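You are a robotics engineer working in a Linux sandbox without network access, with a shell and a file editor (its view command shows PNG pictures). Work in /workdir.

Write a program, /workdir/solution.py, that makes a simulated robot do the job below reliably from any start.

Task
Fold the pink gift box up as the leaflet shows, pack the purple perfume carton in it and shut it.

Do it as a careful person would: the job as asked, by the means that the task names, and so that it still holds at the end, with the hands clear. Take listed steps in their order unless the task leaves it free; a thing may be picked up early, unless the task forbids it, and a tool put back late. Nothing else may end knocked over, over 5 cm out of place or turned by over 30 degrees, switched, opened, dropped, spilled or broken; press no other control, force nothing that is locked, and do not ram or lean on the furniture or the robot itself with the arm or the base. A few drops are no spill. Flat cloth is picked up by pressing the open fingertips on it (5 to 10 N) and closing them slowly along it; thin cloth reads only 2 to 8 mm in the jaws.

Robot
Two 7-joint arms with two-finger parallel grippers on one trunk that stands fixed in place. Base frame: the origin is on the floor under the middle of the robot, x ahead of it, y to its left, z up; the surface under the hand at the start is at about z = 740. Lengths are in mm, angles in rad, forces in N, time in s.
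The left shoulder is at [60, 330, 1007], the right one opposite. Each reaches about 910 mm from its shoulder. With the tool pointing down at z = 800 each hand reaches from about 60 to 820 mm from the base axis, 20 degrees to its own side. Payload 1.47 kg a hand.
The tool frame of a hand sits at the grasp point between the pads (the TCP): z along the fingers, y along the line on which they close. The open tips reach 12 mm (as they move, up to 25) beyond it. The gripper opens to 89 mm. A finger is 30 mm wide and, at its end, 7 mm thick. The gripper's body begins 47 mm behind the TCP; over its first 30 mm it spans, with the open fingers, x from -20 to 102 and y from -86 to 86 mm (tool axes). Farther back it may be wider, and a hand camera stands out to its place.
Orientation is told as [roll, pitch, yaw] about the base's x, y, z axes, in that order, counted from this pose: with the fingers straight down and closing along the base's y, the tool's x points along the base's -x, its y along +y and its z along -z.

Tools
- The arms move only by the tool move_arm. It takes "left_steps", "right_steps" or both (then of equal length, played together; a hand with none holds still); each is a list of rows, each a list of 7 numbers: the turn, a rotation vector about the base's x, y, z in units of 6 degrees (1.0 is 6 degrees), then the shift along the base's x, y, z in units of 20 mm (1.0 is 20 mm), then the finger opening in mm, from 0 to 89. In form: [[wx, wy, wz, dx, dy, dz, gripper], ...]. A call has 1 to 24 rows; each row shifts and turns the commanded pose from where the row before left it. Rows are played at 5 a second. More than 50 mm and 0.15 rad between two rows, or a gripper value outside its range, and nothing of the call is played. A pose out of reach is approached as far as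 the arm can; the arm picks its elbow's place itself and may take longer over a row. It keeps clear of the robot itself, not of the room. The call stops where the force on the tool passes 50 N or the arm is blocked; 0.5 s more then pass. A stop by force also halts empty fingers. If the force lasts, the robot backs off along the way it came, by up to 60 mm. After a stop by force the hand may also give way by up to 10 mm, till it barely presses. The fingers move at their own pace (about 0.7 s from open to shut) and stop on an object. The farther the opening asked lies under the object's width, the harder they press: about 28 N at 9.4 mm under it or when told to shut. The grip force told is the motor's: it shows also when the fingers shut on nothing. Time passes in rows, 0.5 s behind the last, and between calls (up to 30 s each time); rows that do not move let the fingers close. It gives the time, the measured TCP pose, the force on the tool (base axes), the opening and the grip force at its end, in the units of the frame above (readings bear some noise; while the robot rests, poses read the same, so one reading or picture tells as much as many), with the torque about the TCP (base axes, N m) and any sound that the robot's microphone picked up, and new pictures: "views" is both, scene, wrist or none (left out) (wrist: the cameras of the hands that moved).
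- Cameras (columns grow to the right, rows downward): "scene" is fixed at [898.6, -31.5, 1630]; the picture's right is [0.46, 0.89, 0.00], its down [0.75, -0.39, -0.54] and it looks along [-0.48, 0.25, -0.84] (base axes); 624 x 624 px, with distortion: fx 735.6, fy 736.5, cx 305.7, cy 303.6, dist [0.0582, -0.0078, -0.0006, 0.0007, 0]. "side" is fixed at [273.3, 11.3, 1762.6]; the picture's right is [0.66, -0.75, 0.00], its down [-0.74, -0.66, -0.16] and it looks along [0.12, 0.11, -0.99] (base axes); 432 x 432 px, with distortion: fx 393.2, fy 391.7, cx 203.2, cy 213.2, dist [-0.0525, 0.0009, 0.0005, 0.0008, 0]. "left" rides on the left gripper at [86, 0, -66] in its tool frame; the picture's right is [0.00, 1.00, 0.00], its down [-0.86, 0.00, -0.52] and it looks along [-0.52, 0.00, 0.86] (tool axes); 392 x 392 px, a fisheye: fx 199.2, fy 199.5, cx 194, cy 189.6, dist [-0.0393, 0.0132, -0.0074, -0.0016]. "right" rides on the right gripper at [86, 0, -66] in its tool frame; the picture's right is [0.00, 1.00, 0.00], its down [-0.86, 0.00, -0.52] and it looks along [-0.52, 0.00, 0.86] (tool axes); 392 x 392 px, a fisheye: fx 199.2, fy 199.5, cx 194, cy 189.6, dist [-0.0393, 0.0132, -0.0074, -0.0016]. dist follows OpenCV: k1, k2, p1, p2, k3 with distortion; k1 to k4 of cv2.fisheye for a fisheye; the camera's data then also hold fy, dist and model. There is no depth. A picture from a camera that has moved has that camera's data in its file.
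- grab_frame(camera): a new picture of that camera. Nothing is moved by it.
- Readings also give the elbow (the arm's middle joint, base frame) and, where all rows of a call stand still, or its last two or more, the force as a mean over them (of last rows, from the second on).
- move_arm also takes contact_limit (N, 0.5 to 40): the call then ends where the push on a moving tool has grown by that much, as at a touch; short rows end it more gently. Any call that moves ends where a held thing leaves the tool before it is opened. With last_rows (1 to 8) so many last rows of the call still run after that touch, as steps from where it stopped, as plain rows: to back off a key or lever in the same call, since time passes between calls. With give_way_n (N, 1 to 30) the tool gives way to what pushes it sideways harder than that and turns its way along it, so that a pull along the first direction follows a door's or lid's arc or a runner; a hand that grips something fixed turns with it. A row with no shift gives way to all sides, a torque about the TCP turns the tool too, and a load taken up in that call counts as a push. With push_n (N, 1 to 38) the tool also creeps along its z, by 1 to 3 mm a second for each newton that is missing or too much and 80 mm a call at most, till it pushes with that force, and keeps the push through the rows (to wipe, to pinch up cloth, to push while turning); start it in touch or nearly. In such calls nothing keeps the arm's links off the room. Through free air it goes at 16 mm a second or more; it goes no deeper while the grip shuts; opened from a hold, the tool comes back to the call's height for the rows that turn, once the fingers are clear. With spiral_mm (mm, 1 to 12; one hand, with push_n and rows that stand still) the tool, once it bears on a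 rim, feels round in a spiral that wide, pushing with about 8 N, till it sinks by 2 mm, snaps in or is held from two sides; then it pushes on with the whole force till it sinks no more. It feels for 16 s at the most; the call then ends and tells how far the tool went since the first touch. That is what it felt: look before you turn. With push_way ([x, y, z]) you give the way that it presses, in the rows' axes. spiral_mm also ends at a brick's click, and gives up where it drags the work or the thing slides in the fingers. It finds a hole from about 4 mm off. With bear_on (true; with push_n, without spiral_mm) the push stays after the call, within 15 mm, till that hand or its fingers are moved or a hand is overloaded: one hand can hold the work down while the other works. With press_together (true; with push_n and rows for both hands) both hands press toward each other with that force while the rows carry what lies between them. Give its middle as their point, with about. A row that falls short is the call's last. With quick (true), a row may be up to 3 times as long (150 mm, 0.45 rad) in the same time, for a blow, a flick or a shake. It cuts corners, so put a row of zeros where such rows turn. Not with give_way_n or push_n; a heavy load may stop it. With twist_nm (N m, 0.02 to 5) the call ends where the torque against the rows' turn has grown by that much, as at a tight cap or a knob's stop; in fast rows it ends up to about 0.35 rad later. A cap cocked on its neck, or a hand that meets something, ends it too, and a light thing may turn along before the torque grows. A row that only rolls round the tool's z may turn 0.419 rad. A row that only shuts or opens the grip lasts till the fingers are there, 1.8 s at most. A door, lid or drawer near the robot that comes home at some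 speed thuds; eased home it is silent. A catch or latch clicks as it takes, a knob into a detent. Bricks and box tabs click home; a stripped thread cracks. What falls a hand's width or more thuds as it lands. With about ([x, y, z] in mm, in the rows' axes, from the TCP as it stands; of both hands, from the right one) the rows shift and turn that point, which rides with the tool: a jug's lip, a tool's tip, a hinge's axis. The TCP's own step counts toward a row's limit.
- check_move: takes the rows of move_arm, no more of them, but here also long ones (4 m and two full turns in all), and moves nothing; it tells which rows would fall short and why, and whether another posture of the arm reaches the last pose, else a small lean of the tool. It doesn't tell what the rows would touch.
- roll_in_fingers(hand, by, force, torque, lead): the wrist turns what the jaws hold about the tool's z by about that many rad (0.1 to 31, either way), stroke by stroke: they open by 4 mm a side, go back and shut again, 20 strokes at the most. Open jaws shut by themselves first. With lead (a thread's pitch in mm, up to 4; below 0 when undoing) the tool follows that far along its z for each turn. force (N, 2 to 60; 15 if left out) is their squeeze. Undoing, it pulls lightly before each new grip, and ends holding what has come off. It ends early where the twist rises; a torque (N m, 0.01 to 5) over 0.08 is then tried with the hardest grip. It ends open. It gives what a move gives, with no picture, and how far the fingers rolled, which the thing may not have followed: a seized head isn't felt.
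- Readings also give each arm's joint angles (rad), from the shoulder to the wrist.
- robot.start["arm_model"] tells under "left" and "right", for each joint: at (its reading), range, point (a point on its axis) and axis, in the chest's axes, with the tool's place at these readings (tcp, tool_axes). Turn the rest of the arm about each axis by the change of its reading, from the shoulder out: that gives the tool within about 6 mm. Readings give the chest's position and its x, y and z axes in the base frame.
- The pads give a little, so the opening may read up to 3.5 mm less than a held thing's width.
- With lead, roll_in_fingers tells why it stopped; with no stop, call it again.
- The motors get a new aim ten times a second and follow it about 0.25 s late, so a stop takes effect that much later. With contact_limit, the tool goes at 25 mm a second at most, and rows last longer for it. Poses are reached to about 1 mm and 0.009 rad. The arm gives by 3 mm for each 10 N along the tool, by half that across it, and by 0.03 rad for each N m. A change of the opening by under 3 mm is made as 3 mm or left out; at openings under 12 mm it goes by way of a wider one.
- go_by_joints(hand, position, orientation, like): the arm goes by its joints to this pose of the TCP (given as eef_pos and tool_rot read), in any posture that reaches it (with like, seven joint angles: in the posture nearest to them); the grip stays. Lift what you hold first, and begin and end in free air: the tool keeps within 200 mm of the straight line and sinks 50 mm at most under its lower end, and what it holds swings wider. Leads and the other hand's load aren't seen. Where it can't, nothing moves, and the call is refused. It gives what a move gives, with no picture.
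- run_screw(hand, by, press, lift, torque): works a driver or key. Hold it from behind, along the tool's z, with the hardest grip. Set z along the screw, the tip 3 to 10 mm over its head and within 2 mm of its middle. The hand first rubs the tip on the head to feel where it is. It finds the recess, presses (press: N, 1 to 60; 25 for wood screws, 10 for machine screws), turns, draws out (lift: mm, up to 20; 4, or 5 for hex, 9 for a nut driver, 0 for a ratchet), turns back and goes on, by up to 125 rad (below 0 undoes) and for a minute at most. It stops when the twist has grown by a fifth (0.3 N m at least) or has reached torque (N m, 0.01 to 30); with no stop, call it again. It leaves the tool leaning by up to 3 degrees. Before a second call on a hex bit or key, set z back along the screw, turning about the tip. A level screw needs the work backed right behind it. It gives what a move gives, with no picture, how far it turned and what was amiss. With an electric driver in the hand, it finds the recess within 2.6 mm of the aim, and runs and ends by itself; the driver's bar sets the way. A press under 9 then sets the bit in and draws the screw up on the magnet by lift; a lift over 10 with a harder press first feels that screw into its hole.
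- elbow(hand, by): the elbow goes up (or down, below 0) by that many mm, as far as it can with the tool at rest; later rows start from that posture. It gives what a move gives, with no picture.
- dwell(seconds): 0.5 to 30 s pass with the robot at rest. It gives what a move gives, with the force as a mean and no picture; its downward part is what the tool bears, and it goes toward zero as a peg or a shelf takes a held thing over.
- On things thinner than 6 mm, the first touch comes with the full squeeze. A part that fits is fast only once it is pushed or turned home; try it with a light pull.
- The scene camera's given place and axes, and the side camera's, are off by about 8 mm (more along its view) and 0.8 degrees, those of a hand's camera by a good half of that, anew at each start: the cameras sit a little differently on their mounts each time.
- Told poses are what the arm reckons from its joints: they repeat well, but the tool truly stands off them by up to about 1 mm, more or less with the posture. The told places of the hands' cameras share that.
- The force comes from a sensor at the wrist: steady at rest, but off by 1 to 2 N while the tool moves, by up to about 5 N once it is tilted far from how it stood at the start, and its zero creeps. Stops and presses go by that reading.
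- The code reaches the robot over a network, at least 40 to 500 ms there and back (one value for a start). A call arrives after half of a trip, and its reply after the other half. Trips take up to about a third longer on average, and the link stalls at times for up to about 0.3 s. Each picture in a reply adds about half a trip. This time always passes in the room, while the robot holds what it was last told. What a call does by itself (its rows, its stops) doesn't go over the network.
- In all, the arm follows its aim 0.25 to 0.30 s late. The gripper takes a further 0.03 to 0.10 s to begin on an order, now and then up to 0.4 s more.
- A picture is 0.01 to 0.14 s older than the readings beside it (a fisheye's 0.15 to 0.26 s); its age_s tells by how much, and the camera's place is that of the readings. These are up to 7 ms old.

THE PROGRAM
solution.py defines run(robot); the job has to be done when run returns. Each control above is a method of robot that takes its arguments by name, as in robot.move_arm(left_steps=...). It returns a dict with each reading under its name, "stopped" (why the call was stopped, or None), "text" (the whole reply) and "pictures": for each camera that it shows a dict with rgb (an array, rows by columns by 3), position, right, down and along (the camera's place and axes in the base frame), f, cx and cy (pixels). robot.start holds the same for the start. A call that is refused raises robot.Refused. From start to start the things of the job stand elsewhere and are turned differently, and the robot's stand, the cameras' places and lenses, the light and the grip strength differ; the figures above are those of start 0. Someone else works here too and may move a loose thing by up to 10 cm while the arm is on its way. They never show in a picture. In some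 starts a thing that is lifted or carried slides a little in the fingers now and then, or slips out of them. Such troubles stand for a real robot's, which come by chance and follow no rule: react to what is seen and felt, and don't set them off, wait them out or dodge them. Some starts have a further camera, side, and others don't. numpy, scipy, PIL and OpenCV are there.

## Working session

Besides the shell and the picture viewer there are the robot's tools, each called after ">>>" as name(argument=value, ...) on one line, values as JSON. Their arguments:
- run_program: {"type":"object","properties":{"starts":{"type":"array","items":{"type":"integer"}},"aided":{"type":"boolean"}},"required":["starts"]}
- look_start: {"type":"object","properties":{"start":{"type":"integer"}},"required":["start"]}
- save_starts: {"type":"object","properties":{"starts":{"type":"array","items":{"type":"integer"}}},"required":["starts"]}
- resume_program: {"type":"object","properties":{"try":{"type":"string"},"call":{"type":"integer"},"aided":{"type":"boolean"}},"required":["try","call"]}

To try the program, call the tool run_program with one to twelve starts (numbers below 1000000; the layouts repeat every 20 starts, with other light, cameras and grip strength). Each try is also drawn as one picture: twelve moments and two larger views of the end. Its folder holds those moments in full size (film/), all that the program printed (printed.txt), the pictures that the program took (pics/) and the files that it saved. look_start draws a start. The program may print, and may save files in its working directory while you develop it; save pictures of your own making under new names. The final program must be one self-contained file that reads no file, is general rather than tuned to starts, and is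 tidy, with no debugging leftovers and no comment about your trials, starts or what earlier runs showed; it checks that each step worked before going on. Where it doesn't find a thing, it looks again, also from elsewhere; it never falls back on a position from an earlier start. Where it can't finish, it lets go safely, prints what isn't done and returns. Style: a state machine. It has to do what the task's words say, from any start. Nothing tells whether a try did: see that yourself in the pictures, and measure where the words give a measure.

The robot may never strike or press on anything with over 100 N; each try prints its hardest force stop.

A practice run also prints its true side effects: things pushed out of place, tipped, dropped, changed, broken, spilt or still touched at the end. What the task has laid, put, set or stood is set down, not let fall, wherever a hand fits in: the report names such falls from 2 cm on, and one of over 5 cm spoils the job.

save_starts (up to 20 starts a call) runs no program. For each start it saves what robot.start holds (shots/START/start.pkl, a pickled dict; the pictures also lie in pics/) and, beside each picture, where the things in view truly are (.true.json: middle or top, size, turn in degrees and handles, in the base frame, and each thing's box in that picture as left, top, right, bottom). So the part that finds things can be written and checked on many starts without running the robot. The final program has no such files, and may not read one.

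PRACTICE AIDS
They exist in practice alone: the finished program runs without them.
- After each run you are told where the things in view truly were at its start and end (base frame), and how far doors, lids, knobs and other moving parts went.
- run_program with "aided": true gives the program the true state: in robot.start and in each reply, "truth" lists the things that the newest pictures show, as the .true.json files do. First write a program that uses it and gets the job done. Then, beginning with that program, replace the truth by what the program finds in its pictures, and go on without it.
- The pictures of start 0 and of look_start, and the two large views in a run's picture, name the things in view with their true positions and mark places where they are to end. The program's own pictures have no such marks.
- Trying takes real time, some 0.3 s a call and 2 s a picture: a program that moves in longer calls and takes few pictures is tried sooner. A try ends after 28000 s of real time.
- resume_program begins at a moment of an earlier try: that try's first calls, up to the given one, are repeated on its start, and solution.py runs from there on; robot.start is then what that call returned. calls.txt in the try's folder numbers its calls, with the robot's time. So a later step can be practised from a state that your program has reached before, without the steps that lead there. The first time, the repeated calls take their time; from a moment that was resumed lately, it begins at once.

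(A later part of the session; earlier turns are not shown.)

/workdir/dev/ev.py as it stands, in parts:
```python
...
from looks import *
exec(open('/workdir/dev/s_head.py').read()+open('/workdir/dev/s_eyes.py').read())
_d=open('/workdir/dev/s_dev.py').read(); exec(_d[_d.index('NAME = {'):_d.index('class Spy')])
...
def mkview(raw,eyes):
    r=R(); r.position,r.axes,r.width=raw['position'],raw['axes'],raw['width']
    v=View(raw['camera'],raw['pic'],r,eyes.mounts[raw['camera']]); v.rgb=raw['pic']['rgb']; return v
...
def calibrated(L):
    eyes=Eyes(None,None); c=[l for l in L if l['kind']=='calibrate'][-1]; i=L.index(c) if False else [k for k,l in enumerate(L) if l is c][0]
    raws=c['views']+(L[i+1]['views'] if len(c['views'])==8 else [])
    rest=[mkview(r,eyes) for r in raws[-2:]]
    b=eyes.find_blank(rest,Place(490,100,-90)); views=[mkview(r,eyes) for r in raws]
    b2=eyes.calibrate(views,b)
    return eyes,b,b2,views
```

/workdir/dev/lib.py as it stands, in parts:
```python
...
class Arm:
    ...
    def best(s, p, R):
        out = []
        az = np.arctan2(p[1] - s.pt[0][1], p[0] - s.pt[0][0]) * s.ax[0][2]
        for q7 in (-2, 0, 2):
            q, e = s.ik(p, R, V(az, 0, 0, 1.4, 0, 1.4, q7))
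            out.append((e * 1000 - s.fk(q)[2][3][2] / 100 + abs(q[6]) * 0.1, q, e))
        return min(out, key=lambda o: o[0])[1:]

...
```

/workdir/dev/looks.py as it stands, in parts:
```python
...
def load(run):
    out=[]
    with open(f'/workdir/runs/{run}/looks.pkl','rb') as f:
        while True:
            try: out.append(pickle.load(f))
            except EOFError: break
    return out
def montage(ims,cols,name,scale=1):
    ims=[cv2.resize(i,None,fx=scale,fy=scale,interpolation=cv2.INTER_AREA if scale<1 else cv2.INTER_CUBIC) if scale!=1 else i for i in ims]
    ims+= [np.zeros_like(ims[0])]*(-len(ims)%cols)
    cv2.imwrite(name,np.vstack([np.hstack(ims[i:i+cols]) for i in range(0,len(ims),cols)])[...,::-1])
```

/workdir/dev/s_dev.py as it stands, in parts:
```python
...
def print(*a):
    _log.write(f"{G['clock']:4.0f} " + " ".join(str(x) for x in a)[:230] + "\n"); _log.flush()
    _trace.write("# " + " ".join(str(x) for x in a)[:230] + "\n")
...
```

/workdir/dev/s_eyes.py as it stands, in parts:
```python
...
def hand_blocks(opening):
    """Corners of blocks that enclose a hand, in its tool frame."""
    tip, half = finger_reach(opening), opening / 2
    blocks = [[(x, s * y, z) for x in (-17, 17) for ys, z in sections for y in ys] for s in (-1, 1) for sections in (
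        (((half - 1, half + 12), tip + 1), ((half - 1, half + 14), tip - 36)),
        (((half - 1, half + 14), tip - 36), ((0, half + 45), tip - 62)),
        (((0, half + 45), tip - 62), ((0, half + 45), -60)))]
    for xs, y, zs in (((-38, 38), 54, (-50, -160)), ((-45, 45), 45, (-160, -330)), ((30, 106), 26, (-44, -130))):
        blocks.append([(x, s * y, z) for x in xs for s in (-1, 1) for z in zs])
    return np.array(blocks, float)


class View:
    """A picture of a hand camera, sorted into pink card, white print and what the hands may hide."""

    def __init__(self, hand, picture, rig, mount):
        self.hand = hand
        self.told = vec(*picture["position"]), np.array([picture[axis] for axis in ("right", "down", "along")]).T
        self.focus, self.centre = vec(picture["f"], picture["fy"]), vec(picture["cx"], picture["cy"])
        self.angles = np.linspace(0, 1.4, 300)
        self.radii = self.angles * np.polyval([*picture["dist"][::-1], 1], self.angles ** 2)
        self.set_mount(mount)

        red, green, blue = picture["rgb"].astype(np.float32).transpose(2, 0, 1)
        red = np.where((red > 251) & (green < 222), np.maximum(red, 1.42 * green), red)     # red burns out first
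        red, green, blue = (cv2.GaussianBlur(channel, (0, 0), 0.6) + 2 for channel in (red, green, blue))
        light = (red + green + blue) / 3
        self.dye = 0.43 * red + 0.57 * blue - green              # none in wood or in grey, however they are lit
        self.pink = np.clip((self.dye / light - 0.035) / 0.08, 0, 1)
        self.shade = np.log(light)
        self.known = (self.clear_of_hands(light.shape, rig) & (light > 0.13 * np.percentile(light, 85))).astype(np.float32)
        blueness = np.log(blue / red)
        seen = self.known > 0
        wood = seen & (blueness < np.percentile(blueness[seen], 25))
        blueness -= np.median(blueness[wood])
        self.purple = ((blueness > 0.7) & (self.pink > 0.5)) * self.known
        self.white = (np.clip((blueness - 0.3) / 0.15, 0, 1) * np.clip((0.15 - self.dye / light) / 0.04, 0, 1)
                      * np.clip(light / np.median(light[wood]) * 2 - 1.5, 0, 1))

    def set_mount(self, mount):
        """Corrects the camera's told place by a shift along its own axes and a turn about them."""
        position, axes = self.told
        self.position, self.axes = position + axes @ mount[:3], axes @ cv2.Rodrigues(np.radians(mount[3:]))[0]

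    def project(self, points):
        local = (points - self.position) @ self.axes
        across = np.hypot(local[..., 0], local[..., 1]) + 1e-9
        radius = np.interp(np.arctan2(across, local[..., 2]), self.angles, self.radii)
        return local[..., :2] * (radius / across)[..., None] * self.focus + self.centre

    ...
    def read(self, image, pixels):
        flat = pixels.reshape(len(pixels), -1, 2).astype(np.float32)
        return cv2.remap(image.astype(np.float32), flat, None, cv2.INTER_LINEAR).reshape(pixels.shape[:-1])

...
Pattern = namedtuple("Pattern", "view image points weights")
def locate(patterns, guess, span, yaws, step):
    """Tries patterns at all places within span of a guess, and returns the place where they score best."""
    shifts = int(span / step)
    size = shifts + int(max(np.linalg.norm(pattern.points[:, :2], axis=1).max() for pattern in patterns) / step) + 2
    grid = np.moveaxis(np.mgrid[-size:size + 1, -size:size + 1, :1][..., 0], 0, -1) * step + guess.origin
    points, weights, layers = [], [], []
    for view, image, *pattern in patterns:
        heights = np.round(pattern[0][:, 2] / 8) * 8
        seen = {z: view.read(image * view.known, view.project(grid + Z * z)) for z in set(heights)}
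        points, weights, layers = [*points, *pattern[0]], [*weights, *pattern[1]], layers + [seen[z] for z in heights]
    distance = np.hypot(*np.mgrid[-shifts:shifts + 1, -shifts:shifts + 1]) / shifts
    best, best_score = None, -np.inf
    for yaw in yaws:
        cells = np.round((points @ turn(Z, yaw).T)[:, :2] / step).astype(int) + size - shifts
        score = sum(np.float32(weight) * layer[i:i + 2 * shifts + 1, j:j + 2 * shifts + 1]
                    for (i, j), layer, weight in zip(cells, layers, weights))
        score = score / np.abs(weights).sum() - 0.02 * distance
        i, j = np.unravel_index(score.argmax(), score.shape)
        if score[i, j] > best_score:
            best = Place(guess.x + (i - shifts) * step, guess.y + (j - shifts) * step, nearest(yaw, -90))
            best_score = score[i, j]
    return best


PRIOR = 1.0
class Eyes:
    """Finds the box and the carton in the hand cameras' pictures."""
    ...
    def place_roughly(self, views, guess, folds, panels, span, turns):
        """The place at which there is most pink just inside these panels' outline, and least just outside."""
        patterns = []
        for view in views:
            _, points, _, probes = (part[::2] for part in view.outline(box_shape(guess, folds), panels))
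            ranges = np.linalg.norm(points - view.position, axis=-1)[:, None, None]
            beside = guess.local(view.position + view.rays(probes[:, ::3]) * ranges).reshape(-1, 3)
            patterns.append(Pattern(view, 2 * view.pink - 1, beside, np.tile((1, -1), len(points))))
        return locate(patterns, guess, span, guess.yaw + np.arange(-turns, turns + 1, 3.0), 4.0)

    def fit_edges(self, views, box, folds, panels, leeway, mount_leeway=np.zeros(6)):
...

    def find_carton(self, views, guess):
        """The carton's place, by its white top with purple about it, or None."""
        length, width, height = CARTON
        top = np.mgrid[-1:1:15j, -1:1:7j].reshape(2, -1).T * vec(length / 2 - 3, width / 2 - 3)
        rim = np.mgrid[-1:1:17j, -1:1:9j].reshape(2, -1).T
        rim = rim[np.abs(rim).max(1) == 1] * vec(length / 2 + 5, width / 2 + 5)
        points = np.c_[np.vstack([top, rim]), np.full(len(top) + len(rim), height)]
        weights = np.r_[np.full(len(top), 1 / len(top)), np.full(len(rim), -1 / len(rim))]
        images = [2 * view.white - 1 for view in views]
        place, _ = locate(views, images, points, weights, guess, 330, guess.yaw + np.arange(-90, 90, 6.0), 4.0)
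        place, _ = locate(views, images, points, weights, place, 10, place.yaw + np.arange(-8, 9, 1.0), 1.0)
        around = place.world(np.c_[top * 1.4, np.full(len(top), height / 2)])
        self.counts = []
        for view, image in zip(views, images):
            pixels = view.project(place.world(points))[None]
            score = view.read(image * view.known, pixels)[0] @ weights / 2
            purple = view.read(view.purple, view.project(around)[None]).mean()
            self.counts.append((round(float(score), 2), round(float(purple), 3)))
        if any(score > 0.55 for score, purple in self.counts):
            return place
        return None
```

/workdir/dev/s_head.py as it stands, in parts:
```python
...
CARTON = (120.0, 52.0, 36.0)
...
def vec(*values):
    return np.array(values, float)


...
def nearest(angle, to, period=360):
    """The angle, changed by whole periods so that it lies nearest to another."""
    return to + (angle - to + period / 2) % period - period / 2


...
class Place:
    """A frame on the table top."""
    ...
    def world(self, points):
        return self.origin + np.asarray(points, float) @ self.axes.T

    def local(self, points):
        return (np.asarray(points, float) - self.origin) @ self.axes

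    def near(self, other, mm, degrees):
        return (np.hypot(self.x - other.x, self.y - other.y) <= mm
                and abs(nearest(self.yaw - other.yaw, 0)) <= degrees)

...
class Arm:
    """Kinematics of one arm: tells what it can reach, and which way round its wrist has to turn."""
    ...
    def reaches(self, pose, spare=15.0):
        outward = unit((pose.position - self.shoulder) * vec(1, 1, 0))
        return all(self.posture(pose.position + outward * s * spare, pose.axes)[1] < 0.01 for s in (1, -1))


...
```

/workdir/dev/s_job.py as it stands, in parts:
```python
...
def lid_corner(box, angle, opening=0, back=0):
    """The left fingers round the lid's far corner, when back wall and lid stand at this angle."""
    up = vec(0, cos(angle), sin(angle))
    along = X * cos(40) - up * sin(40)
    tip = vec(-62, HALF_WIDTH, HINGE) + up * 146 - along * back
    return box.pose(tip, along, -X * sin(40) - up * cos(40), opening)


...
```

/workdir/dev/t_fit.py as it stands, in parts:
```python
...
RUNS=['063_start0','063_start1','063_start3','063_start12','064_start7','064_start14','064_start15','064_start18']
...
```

```bash
cd /workdir; cat > /tmp/p.py <<'EOF'
exec(open('/workdir/dev/t_fit.py').read().split("if __name__")[0])
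ims=[]
for run in ['063_start3','063_start0','064_start7','064_start15']:
    L=load(run); C=[l for l in L if l['kind']=='carton']; eyes=Eyes(None,None)
    for l in (C[0],C[-2] if len(C)>5 else C[1],C[-1]):
        r=l['views'][-1]; v=mkview(r,eyes); im=v.rgb.copy()
        m=np.dstack([v.white*255,v.purple*255+v.white*255,v.white*255+(v.known<.5)*80]).clip(0,255).astype(np.uint8)
        ims+=[im,m]
montage(ims,6,'/tmp/m.png',0.82)
EOF
python3 /tmp/p.py
```

```text
(no output)
```

View /tmp/m.png

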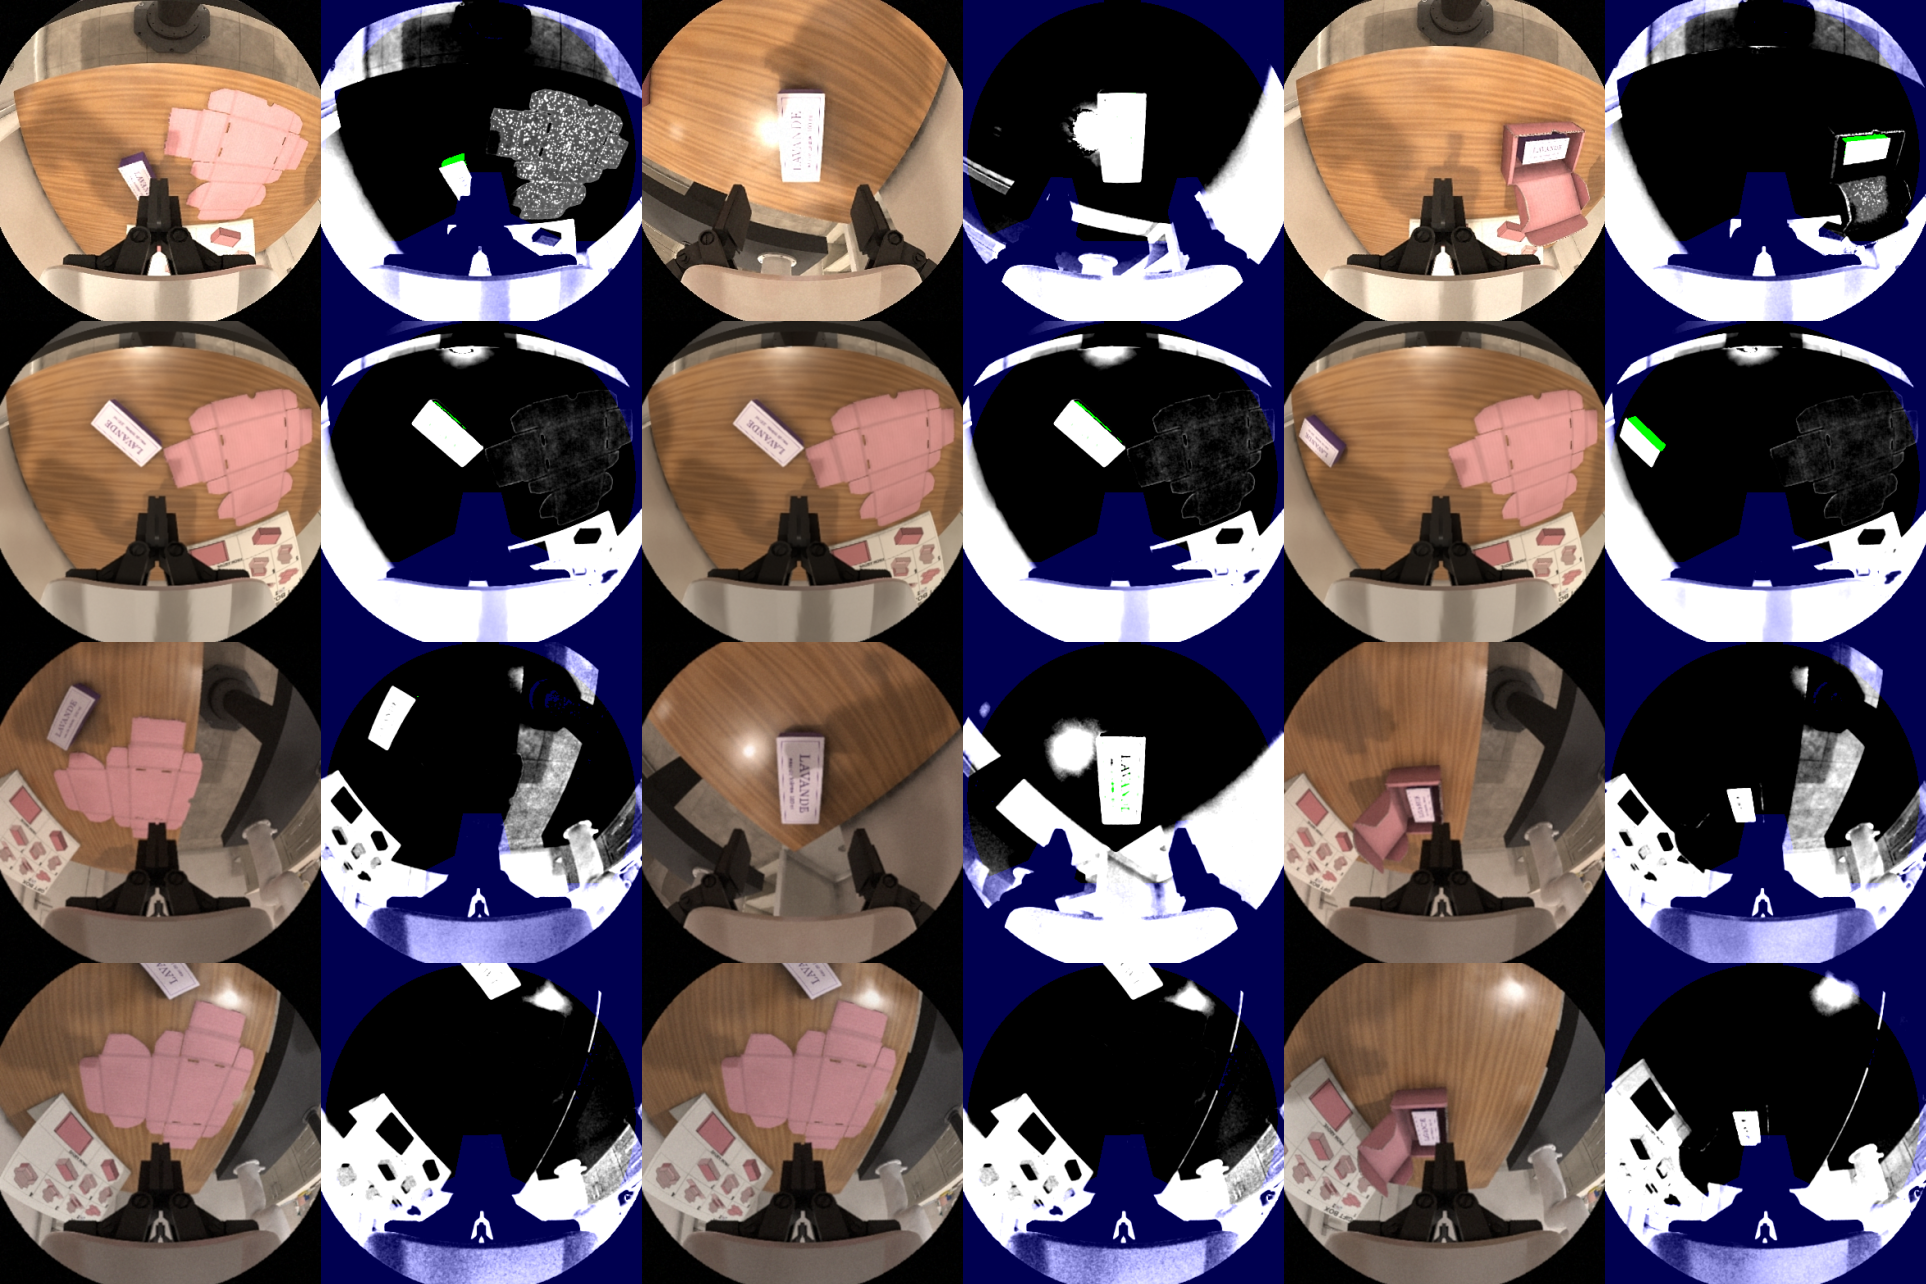

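```bash
cd /workdir; cat > /tmp/p.py <<'EOF'
exec(open('/workdir/dev/t_fit.py').read().split("if __name__")[0])
np.set_printoptions(precision=2)
for run in RUNS:
    L=load(run); eyes=calibrated(L)[0]; C=[l for l in L if l['kind']=='carton']
    for l in (C[0],C[-2] if len(C)>5 else C[1],C[-1]):
        c=l['truth'].get('purple perfume carton')
        if not c: continue
        P=Place(*c['centre'][:2],c['yaw']); r=l['views'][-1]; v=mkview(r,eyes); rgb=cv2.GaussianBlur(v.rgb.astype(np.float32),(0,0),1)+2
        light=rgb.mean(-1); dye=(0.43*rgb[...,0]+0.57*rgb[...,2]-rgb[...,1])/light; blue=np.log(rgb[...,2]/rgb[...,0]); seen=v.known>0
        wood=seen&(blue<np.percentile(blue[seen],25)); 
        g=np.mgrid[-1:1:15j,-1:1:7j].reshape(2,-1).T
        def stat(m): return '(%.3f %.2f %.1f)'%(np.median(dye[m]),np.median(blue[m])-np.median(blue[wood]),np.median(light[m])/np.median(light[wood])) if np.any(m) else '-'
        def at(p):
            uv=v.project(P.world(p)).round().astype(int).clip(0,391); m=np.zeros((392,392),bool); m[uv[:,1],uv[:,0]]=1; return m&seen
        top=at(np.c_[g*vec(55,22),np.full(len(g),36)]); cam=P.local(v.position); 
        side=at(np.c_[g[:,0]*50,np.full(len(g),26*np.sign(cam[1])),18+g[:,1]*8]) if abs(cam[1])>70 else at(np.c_[np.full(len(g),60*np.sign(cam[0])),g[:,0]*20,18+g[:,1]*8]) if abs(cam[0])>95 else top&False
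        other=(v.white>0.8)&seen&(cv2.dilate(top.astype(np.uint8),np.ones((25,25)))==0)
        print(run[4:],'wood %.3f %.0f'%(np.median(dye[wood]),np.median(light[wood])),'top',stat(top),'side',stat(side),'other white',stat(other),'p95 %.3f'%np.percentile(dye[other],95),'pink',stat((v.pink>0.9)&seen))
EOF
python3 /tmp/p.py
```

```text
start0 wood -0.020 106 top (0.024 0.73 2.3) side (0.265 0.67 0.7) other white (-0.023 0.50 1.4) p95 0.019 pink (0.145 0.39 1.7)
start0 wood -0.020 93 top (0.041 0.70 2.3) side (0.272 0.69 0.7) other white (-0.022 0.51 1.4) p95 0.018 pink (0.146 0.40 1.7)
start0 wood -0.020 104 top (0.037 0.68 2.1) side (0.394 0.82 0.7) other white (-0.022 0.50 1.4) p95 0.015 pink (0.145 0.38 1.7)
start1 wood 0.007 82 top (0.074 0.69 2.2) side - other white (0.012 0.51 1.4) p95 0.028 pink (0.182 0.38 1.6)
start1 wood 0.007 85 top (0.074 0.68 2.2) side - other white (0.012 0.51 1.4) p95 0.027 pink (0.182 0.38 1.6)
start1 wood 0.007 91 top (0.074 0.68 2.2) side (0.292 0.62 0.6) other white (0.012 0.50 1.4) p95 0.027 pink (0.181 0.37 1.6)
start3 wood -0.019 147 top (0.001 0.81 1.7) side (0.284 0.67 0.6) other white (-0.020 0.50 1.3) p95 0.085 pink (0.075 0.52 1.5)
start3 wood -0.015 119 top (0.001 0.82 2.1) side - other white (-0.019 0.49 1.4) p95 -0.008 pink (0.170 0.59 0.7)
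start3 wood -0.017 146 top (0.007 0.82 1.7) side (0.298 0.71 0.5) other white (-0.022 0.50 1.3) p95 -0.005 pink (0.169 0.34 1.0)
start12 wood -0.018 106 top (0.059 0.63 1.5) side (0.414 0.76 0.5) other white (-0.007 0.49 1.3) p95 0.001 pink (0.159 0.38 1.5)
start12 wood -0.015 81 top (0.049 0.69 2.4) side - other white (-0.002 0.50 1.5) p95 0.006 pink (0.129 0.68 1.4)
start12 wood -0.015 95 top (0.075 0.69 2.0) side (0.124 0.56 1.0) other white (-0.007 0.51 1.3) p95 0.002 pink (0.188 0.35 1.0)
start7 wood 0.009 99 top (0.059 0.57 1.5) side (0.169 0.54 0.8) other white (-0.002 0.50 1.5) p95 0.031 pink (0.172 0.32 1.5)
start7 wood 0.006 72 top (0.062 0.69 2.4) side - other white (0.004 0.50 1.4) p95 0.019 pink (0.124 0.67 1.5)
start7 wood 0.010 104 top (0.077 0.64 2.0) side (0.204 0.31 1.2) other white (-0.004 0.52 1.4) p95 0.046 pink (0.201 0.28 0.9)
start14 wood -0.007 78 top (0.055 0.63 1.9) side - other white (-0.011 0.50 1.5) p95 0.017 pink (0.171 0.31 1.5)
start14 wood -0.011 66 top (0.041 0.71 2.7) side - other white (-0.008 0.54 1.4) p95 0.005 pink (0.146 0.48 0.7)
start14 wood -0.005 80 top (0.071 0.66 2.0) side (0.211 0.33 1.0) other white (-0.012 0.53 1.5) p95 0.041 pink (0.201 0.26 0.9)
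start15 wood -0.003 93 top (0.058 0.57 1.9) side - other white (-0.002 0.52 1.9) p95 0.051 pink (0.167 0.32 1.6)
start15 wood -0.003 89 top (0.060 0.58 1.9) side - other white (-0.002 0.52 1.9) p95 0.052 pink (0.168 0.32 1.6)
start15 wood -0.006 103 top (0.075 0.63 1.9) side (0.205 0.33 1.1) other white (-0.002 0.54 1.6) p95 0.059 pink (0.202 0.27 1.0)
start18 wood -0.021 92 top (-0.014 0.05 1.0) side (-0.015 0.06 1.0) other white (-0.019 0.52 1.5) p95 0.024 pink (0.153 0.33 1.5)
start18 wood -0.022 76 top (0.048 0.68 2.3) side - other white (-0.014 0.50 1.4) p95 -0.003 pink (0.125 0.70 1.5)
start18 wood -0.019 98 top (0.061 0.64 1.9) side (0.188 0.35 1.1) other white (-0.020 0.53 1.5) p95 0.041 pink (0.187 0.27 0.9)
```

```bash
cd /workdir; python3 - <<'EOF'
p='dev/s_eyes.py'; s=open(p).read()
a=s.index("        blueness = np.log(blue / red)"); b=s.index("    def set_mount(")
s=s[:a]+'''        blueness = np.log(blue / red)
        wood = (self.known > 0) & (blueness < np.percentile(blueness[self.known > 0], 25))
        blueness, tint = (value - np.median(value[wood]) for value in (blueness, self.dye / light))
        self.lavender = (np.clip((blueness - 0.4) / 0.12, 0, 1) * np.clip((blueness + 3 * tint - 0.55) / 0.12, 0, 1)
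                         * np.clip(light / np.median(light[wood]) * 2 - 1.5, 0, 1))

'''+s[b:]
s=s.replace("        self.shade = np.log(light)\n","")
s=s.replace("sorted into pink card, white print and what the hands may hide","sorted into pink card, the carton's pale top and what the hands may hide")
a=s.index("    def find_carton(")
s=s[:a]+'''    def find_carton(self, views):
        """The carton's place, by its pale top, or None."""
        length, width, height = CARTON
        grid = np.mgrid[-1:1:15j, -1:1:7j].reshape(2, -1).T
        top, rim = grid * vec(length - 5, width - 5) / 2, grid[np.abs(grid).max(1) == 1] * vec(length + 6, width + 6) / 2
        points = np.c_[np.vstack([top, rim]), np.full(len(top) + len(rim), height)]
        weights = np.r_[np.full(len(top), 0.5 / len(top)), np.full(len(rim), -0.5 / len(rim))]
        self.counts = []
        for view in views:
            patterns = [Pattern(view, 2 * view.lavender - 1, points, weights)]
            place, _ = locate(patterns, Place(480, -80, 0), 330, np.arange(-90, 90, 6.0), 4.0)
            place, score = locate(patterns, place, 8, place.yaw + np.arange(-6, 7, 1.0), 1.0)
            self.counts.append((round(float(score), 2), place))
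        score, place = max(self.counts, key=lambda found: found[0])
        return place if score > 0.7 else None
'''
s=s.replace('''and returns the place where they score best."""''','''and returns the best place and its score (up to 1)."""''')
s=s.replace("    return best\n\n\nPRIOR","    return best, best_score\n\n\nPRIOR")
s=s.replace("guess.yaw + np.arange(-turns, turns + 1, 3.0), 4.0)\n","guess.yaw + np.arange(-turns, turns + 1, 3.0), 4.0)[0]\n")
s=s.replace("heights = np.round(pattern[0][:, 2] / 8) * 8","heights = np.round(pattern[0][:, 2] / 6) * 6")
open(p,'w').write(s)
EOF
cat > dev/t_carton.py <<'EOF'
exec(open('/workdir/dev/t_fit.py').read().split("if __name__")[0])
for run in sys.argv[1:]:
    L=load(run); eyes=calibrated(L)[0]; out=[]
    for k,l in enumerate(L):
        if l['kind']!='carton': continue
        c=l['truth'].get('purple perfume carton'); P=Place(*c['centre'][:2],c['yaw']) if c else None
        t=time.time(); eyes.find_carton([mkview(r,eyes) for r in l['views']])
        out.append(f"{k}:"+'|'.join('%.2f'%s+('(%.0f,%.0f,%.0f)'%(*P.local(p.origin)[:2],nearest(p.yaw-P.yaw,0,180)) if P and P.near(Place(p.x,p.y,P.yaw),25,1) else 'x') for s,p in eyes.counts))
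    print(run[4:],'%.1fs'%(time.time()-t),'  '.join(out).replace('-0,','0,').replace('-0)','0)'))
EOF
dev/tf t_carton.py
```

```text
start0 0.1s 3:0.18x|0.99(-1,0,0)  4:0.18x|0.99(-1,0,0)  5:0.23x|0.98(-2,-1,0)  7:0.19x|0.93(-1,-1,0)
start3 0.1s 3:0.41(1,8,-4)|0.58x  4:0.42(1,8,-4)|0.57x  5:0.39(3,12,-4)|0.92(-1,0,1)  7:0.18x|0.96(-2,1,0)  43:0.17x|0.96(-1,1,0)  44:0.17x|0.91(0,0,-2)  47:0.87(-2,-1,-1)|0.93(4,-1,0)
start7 0.1s 3:0.75(-2,-4,0)|0.98(2,-2,0)  4:0.75(-2,-4,0)|0.98(2,-2,0)  5:0.69(-1,-3,0)|1.00(-1,0,0)  7:0.27x|0.28x  38:0.27x|0.28x  39:0.27x|1.00(1,1,0)  42:0.74(1,0,1)|0.72(0,1,-1)
start14 0.1s 3:0.27x|1.00(-1,1,-1)  4:0.26x|1.00(-1,1,-1)  5:0.26x|1.00(0,1,0)  7:0.26x|0.80(-1,1,-1)  37:0.26x|0.27x  38:0.26x|1.00(0,1,0)  41:0.72(-1,-1,0)|0.57(0,-3,-4)
start1 0.1s 3:0.23x|1.00(1,-1,1)  4:0.18x|1.00(1,-1,1)  5:0.23x|0.96(0,-1,-1)  7:0.19x|0.99(1,0,0)
start12 0.1s 3:0.25x|0.97(-3,-3,-1)  4:0.28x|0.98(-3,-3,-1)  5:0.26x|0.91(-2,2,-1)  7:0.26x|0.95(-3,-2,0)  44:0.18x|0.98(-3,-2,0)  45:0.18x|0.93(-2,3,0)  48:0.93(1,2,0)|0.65(2,-6,0)
start15 0.1s 3:0.28x|0.47(0,1,0)  4:0.28x|0.47(0,1,0)  35:0.28x|0.28x  36:0.28x|0.99(-2,1,0)  39:0.72(0,0,0)|0.71(0,1,-1)
start18 0.1s 3:0.26x|0.27x  4:0.26x|0.27x  5:0.25x|1.00(-1,0,0)  7:0.26x|0.27x  38:0.25x|0.27x  39:0.26x|1.00(-2,0,-1)  42:0.65(1,1,2)|0.63(-1,1,-2)
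```

```bash
cd /workdir; cat > /tmp/p.py <<'EOF'
exec(open('/workdir/dev/t_fit.py').read().split("if __name__")[0])
ims=[]
for run,k in [('063_start3',3),('064_start18',42),('064_start14',41)]:
    L=load(run); eyes=calibrated(L)[0]; views=[mkview(r,eyes) for r in L[k]['views']]; eyes.find_carton(views)
    for v,(s,p) in zip(views,eyes.counts):
        m=np.dstack([v.lavender*255,v.lavender*255,v.lavender*255+(v.known<.5)*80]).clip(0,255).astype(np.uint8); im=v.rgb.copy()
        uv=v.project(p.world([(60,26,36),(60,-26,36),(-60,-26,36),(-60,26,36)])); c=np.clip(uv.mean(0)-70,0,252).astype(int)
        cv2.polylines(m,[uv.round().astype(np.int32)],True,(255,0,0),1)
        ims+=[x[c[1]:c[1]+140,c[0]:c[0]+140] for x in (im,m)]
montage(ims,4,'/tmp/m.png',2.2)
EOF
python3 /tmp/p.py
```

```text
(no output)
```

View /tmp/m.png

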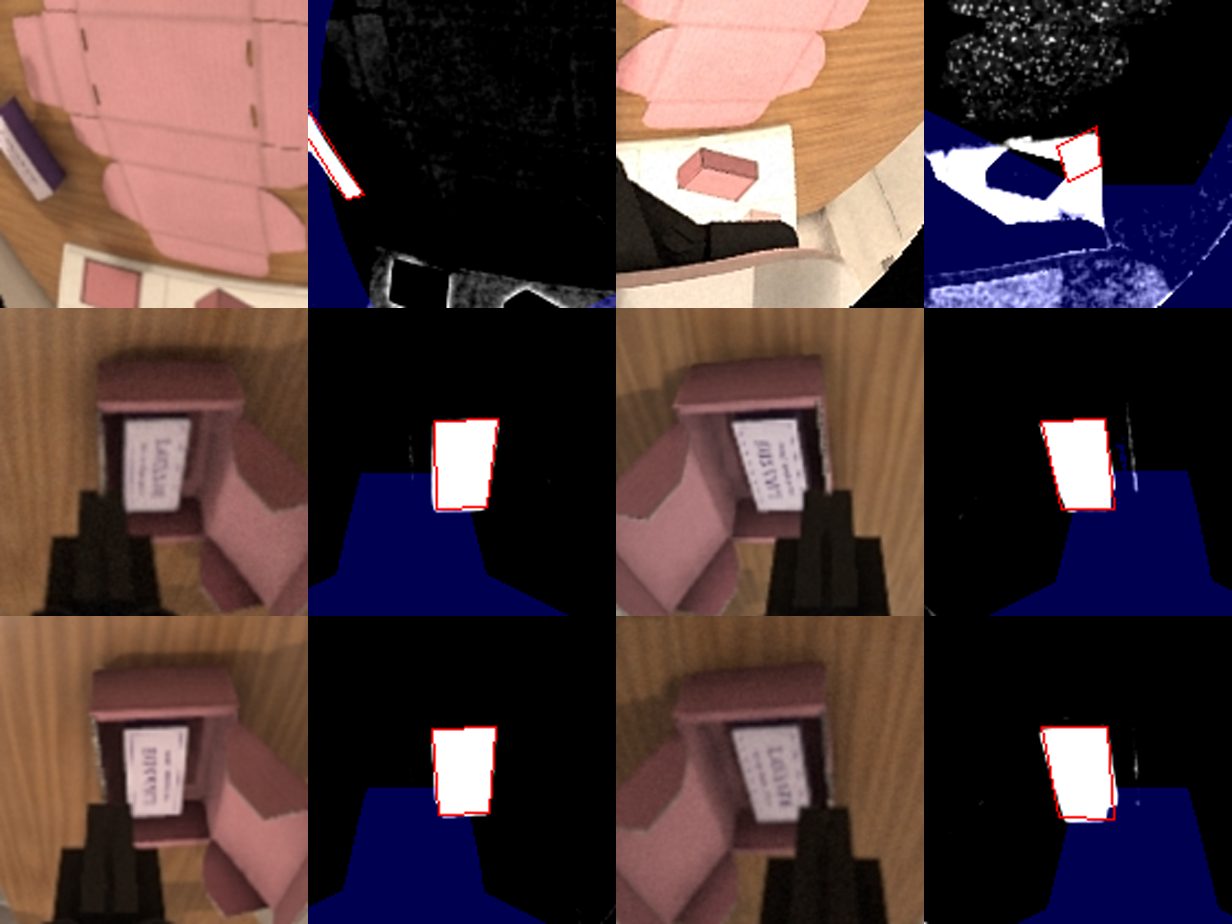

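```bash
cd /workdir; python3 - <<'EOF'
p='dev/s_eyes.py'; s=open(p).read()
s=s.replace("for x in (-17, 17) for ys, z in sections","for x in (-12, 12) for ys, z in sections")
s=s.replace("(((half - 1, half + 12), tip + 1), ((half - 1, half + 14), tip - 36)),","(((half - 1, half + 8), tip), ((half - 1, half + 14), tip - 36)),")
open(p,'w').write(s)
EOF
dev/tf t_carton.py | grep -oE "[0-9]+:[^ ]+$"; cat > /tmp/p.py <<'EOF'
exec(open('/workdir/dev/t_fit.py').read().split("if __name__")[0])
ims=[]
for run,k,i in [('064_start18',42,0),('064_start14',39,1),('064_start14',38,1),('064_start14',24,0),('064_start14',33,1),('064_start14',39,0)]:
    L=load(run); eyes=calibrated(L)[0]; v=mkview(L[k]['views'][i],eyes)
    im=np.clip(v.rgb*(200/np.percentile(v.rgb,90)),0,255).astype(np.uint8).copy(); im=cv2.resize(im,None,fx=1.5,fy=1.5)
    cs,_=cv2.findContours(cv2.resize(v.known.astype(np.uint8),None,fx=1.5,fy=1.5),cv2.RETR_LIST,cv2.CHAIN_APPROX_NONE); cv2.drawContours(im,cs,-1,(0,255,0),1); ims.append(im[120:,:])
montage(ims,3,'/tmp/m.png')
EOF
python3 /tmp/p.py
```

```text
7:0.19x|0.93(-1,-1,0)
47:0.87(-2,-1,-1)|0.93(4,-1,0)
42:0.85(2,0,-1)|0.78(-1,0,-1)
41:0.84(-2,-1,0)|0.74(0,-2,-1)
7:0.19x|0.99(1,0,0)
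48:0.93(1,2,0)|0.65(2,-6,0)
39:0.83(1,0,0)|0.80(-1,0,-1)
42:0.74(1,0,2)|0.80(-2,0,0)
```

View /tmp/m.png

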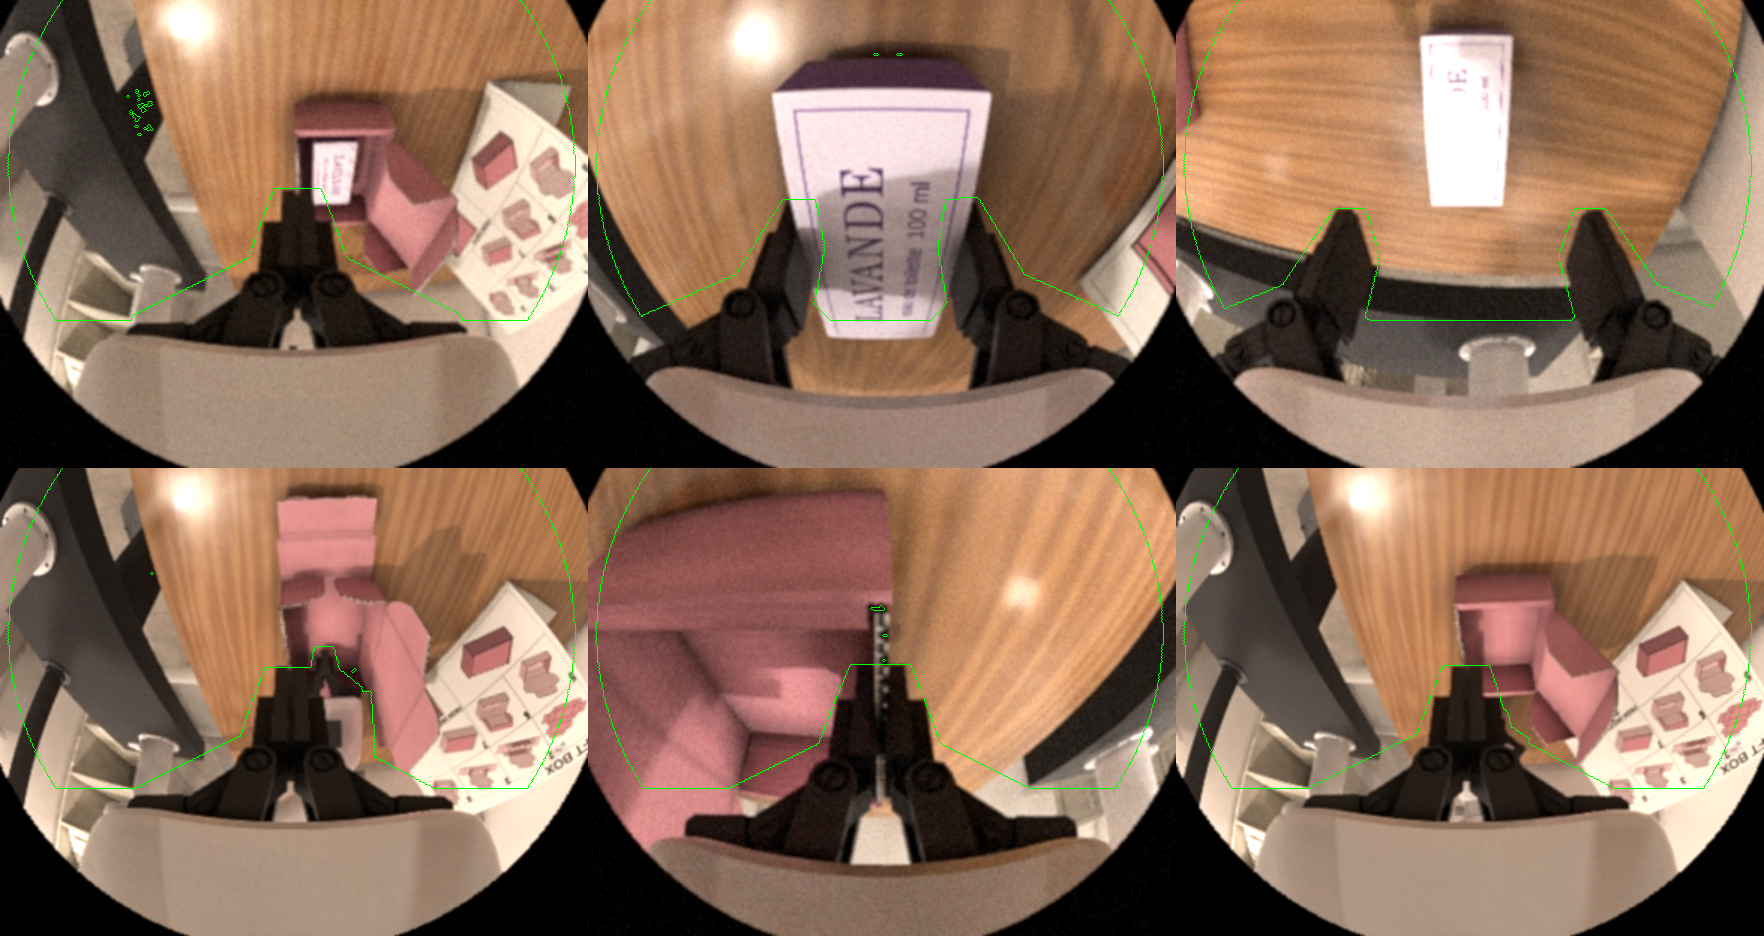

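```bash
cd /workdir; grep -il "someone\|moved by" runs/*/*.txt 2>/dev/null | head; cat > /tmp/p.py <<'EOF'
import pickle
exec(open('/workdir/dev/s_head.py').read()+open('/workdir/dev/s_eyes.py').read()+open('/workdir/dev/s_job.py').read())
st=pickle.load(open('/workdir/shots/0/start.pkl','rb')); A=Arm(st['arm_model']['left'],vec(*st['chest position']))
for x in (480,490,500,510):
    print(x,[(a,[A.reaches(lid_corner(Place(x,140,-90),a,o,back=b),spare=3) for o,b in((60,70),(60,4),(0,0))]) for a in (50,54,57,60)])
EOF
python3 /tmp/p.py | sed 's/np.//g; s/True/T/g; s/False/F/g'
```

```text
480 [(50, [F, T, T]), (54, [T, T, T]), (57, [T, T, T]), (60, [T, T, T])]
490 [(50, [F, T, T]), (54, [T, T, T]), (57, [T, T, T]), (60, [T, T, T])]
500 [(50, [F, T, T]), (54, [F, T, T]), (57, [T, T, T]), (60, [T, T, T])]
510 [(50, [F, F, T]), (54, [F, T, T]), (57, [F, T, T]), (60, [T, T, T])]
```

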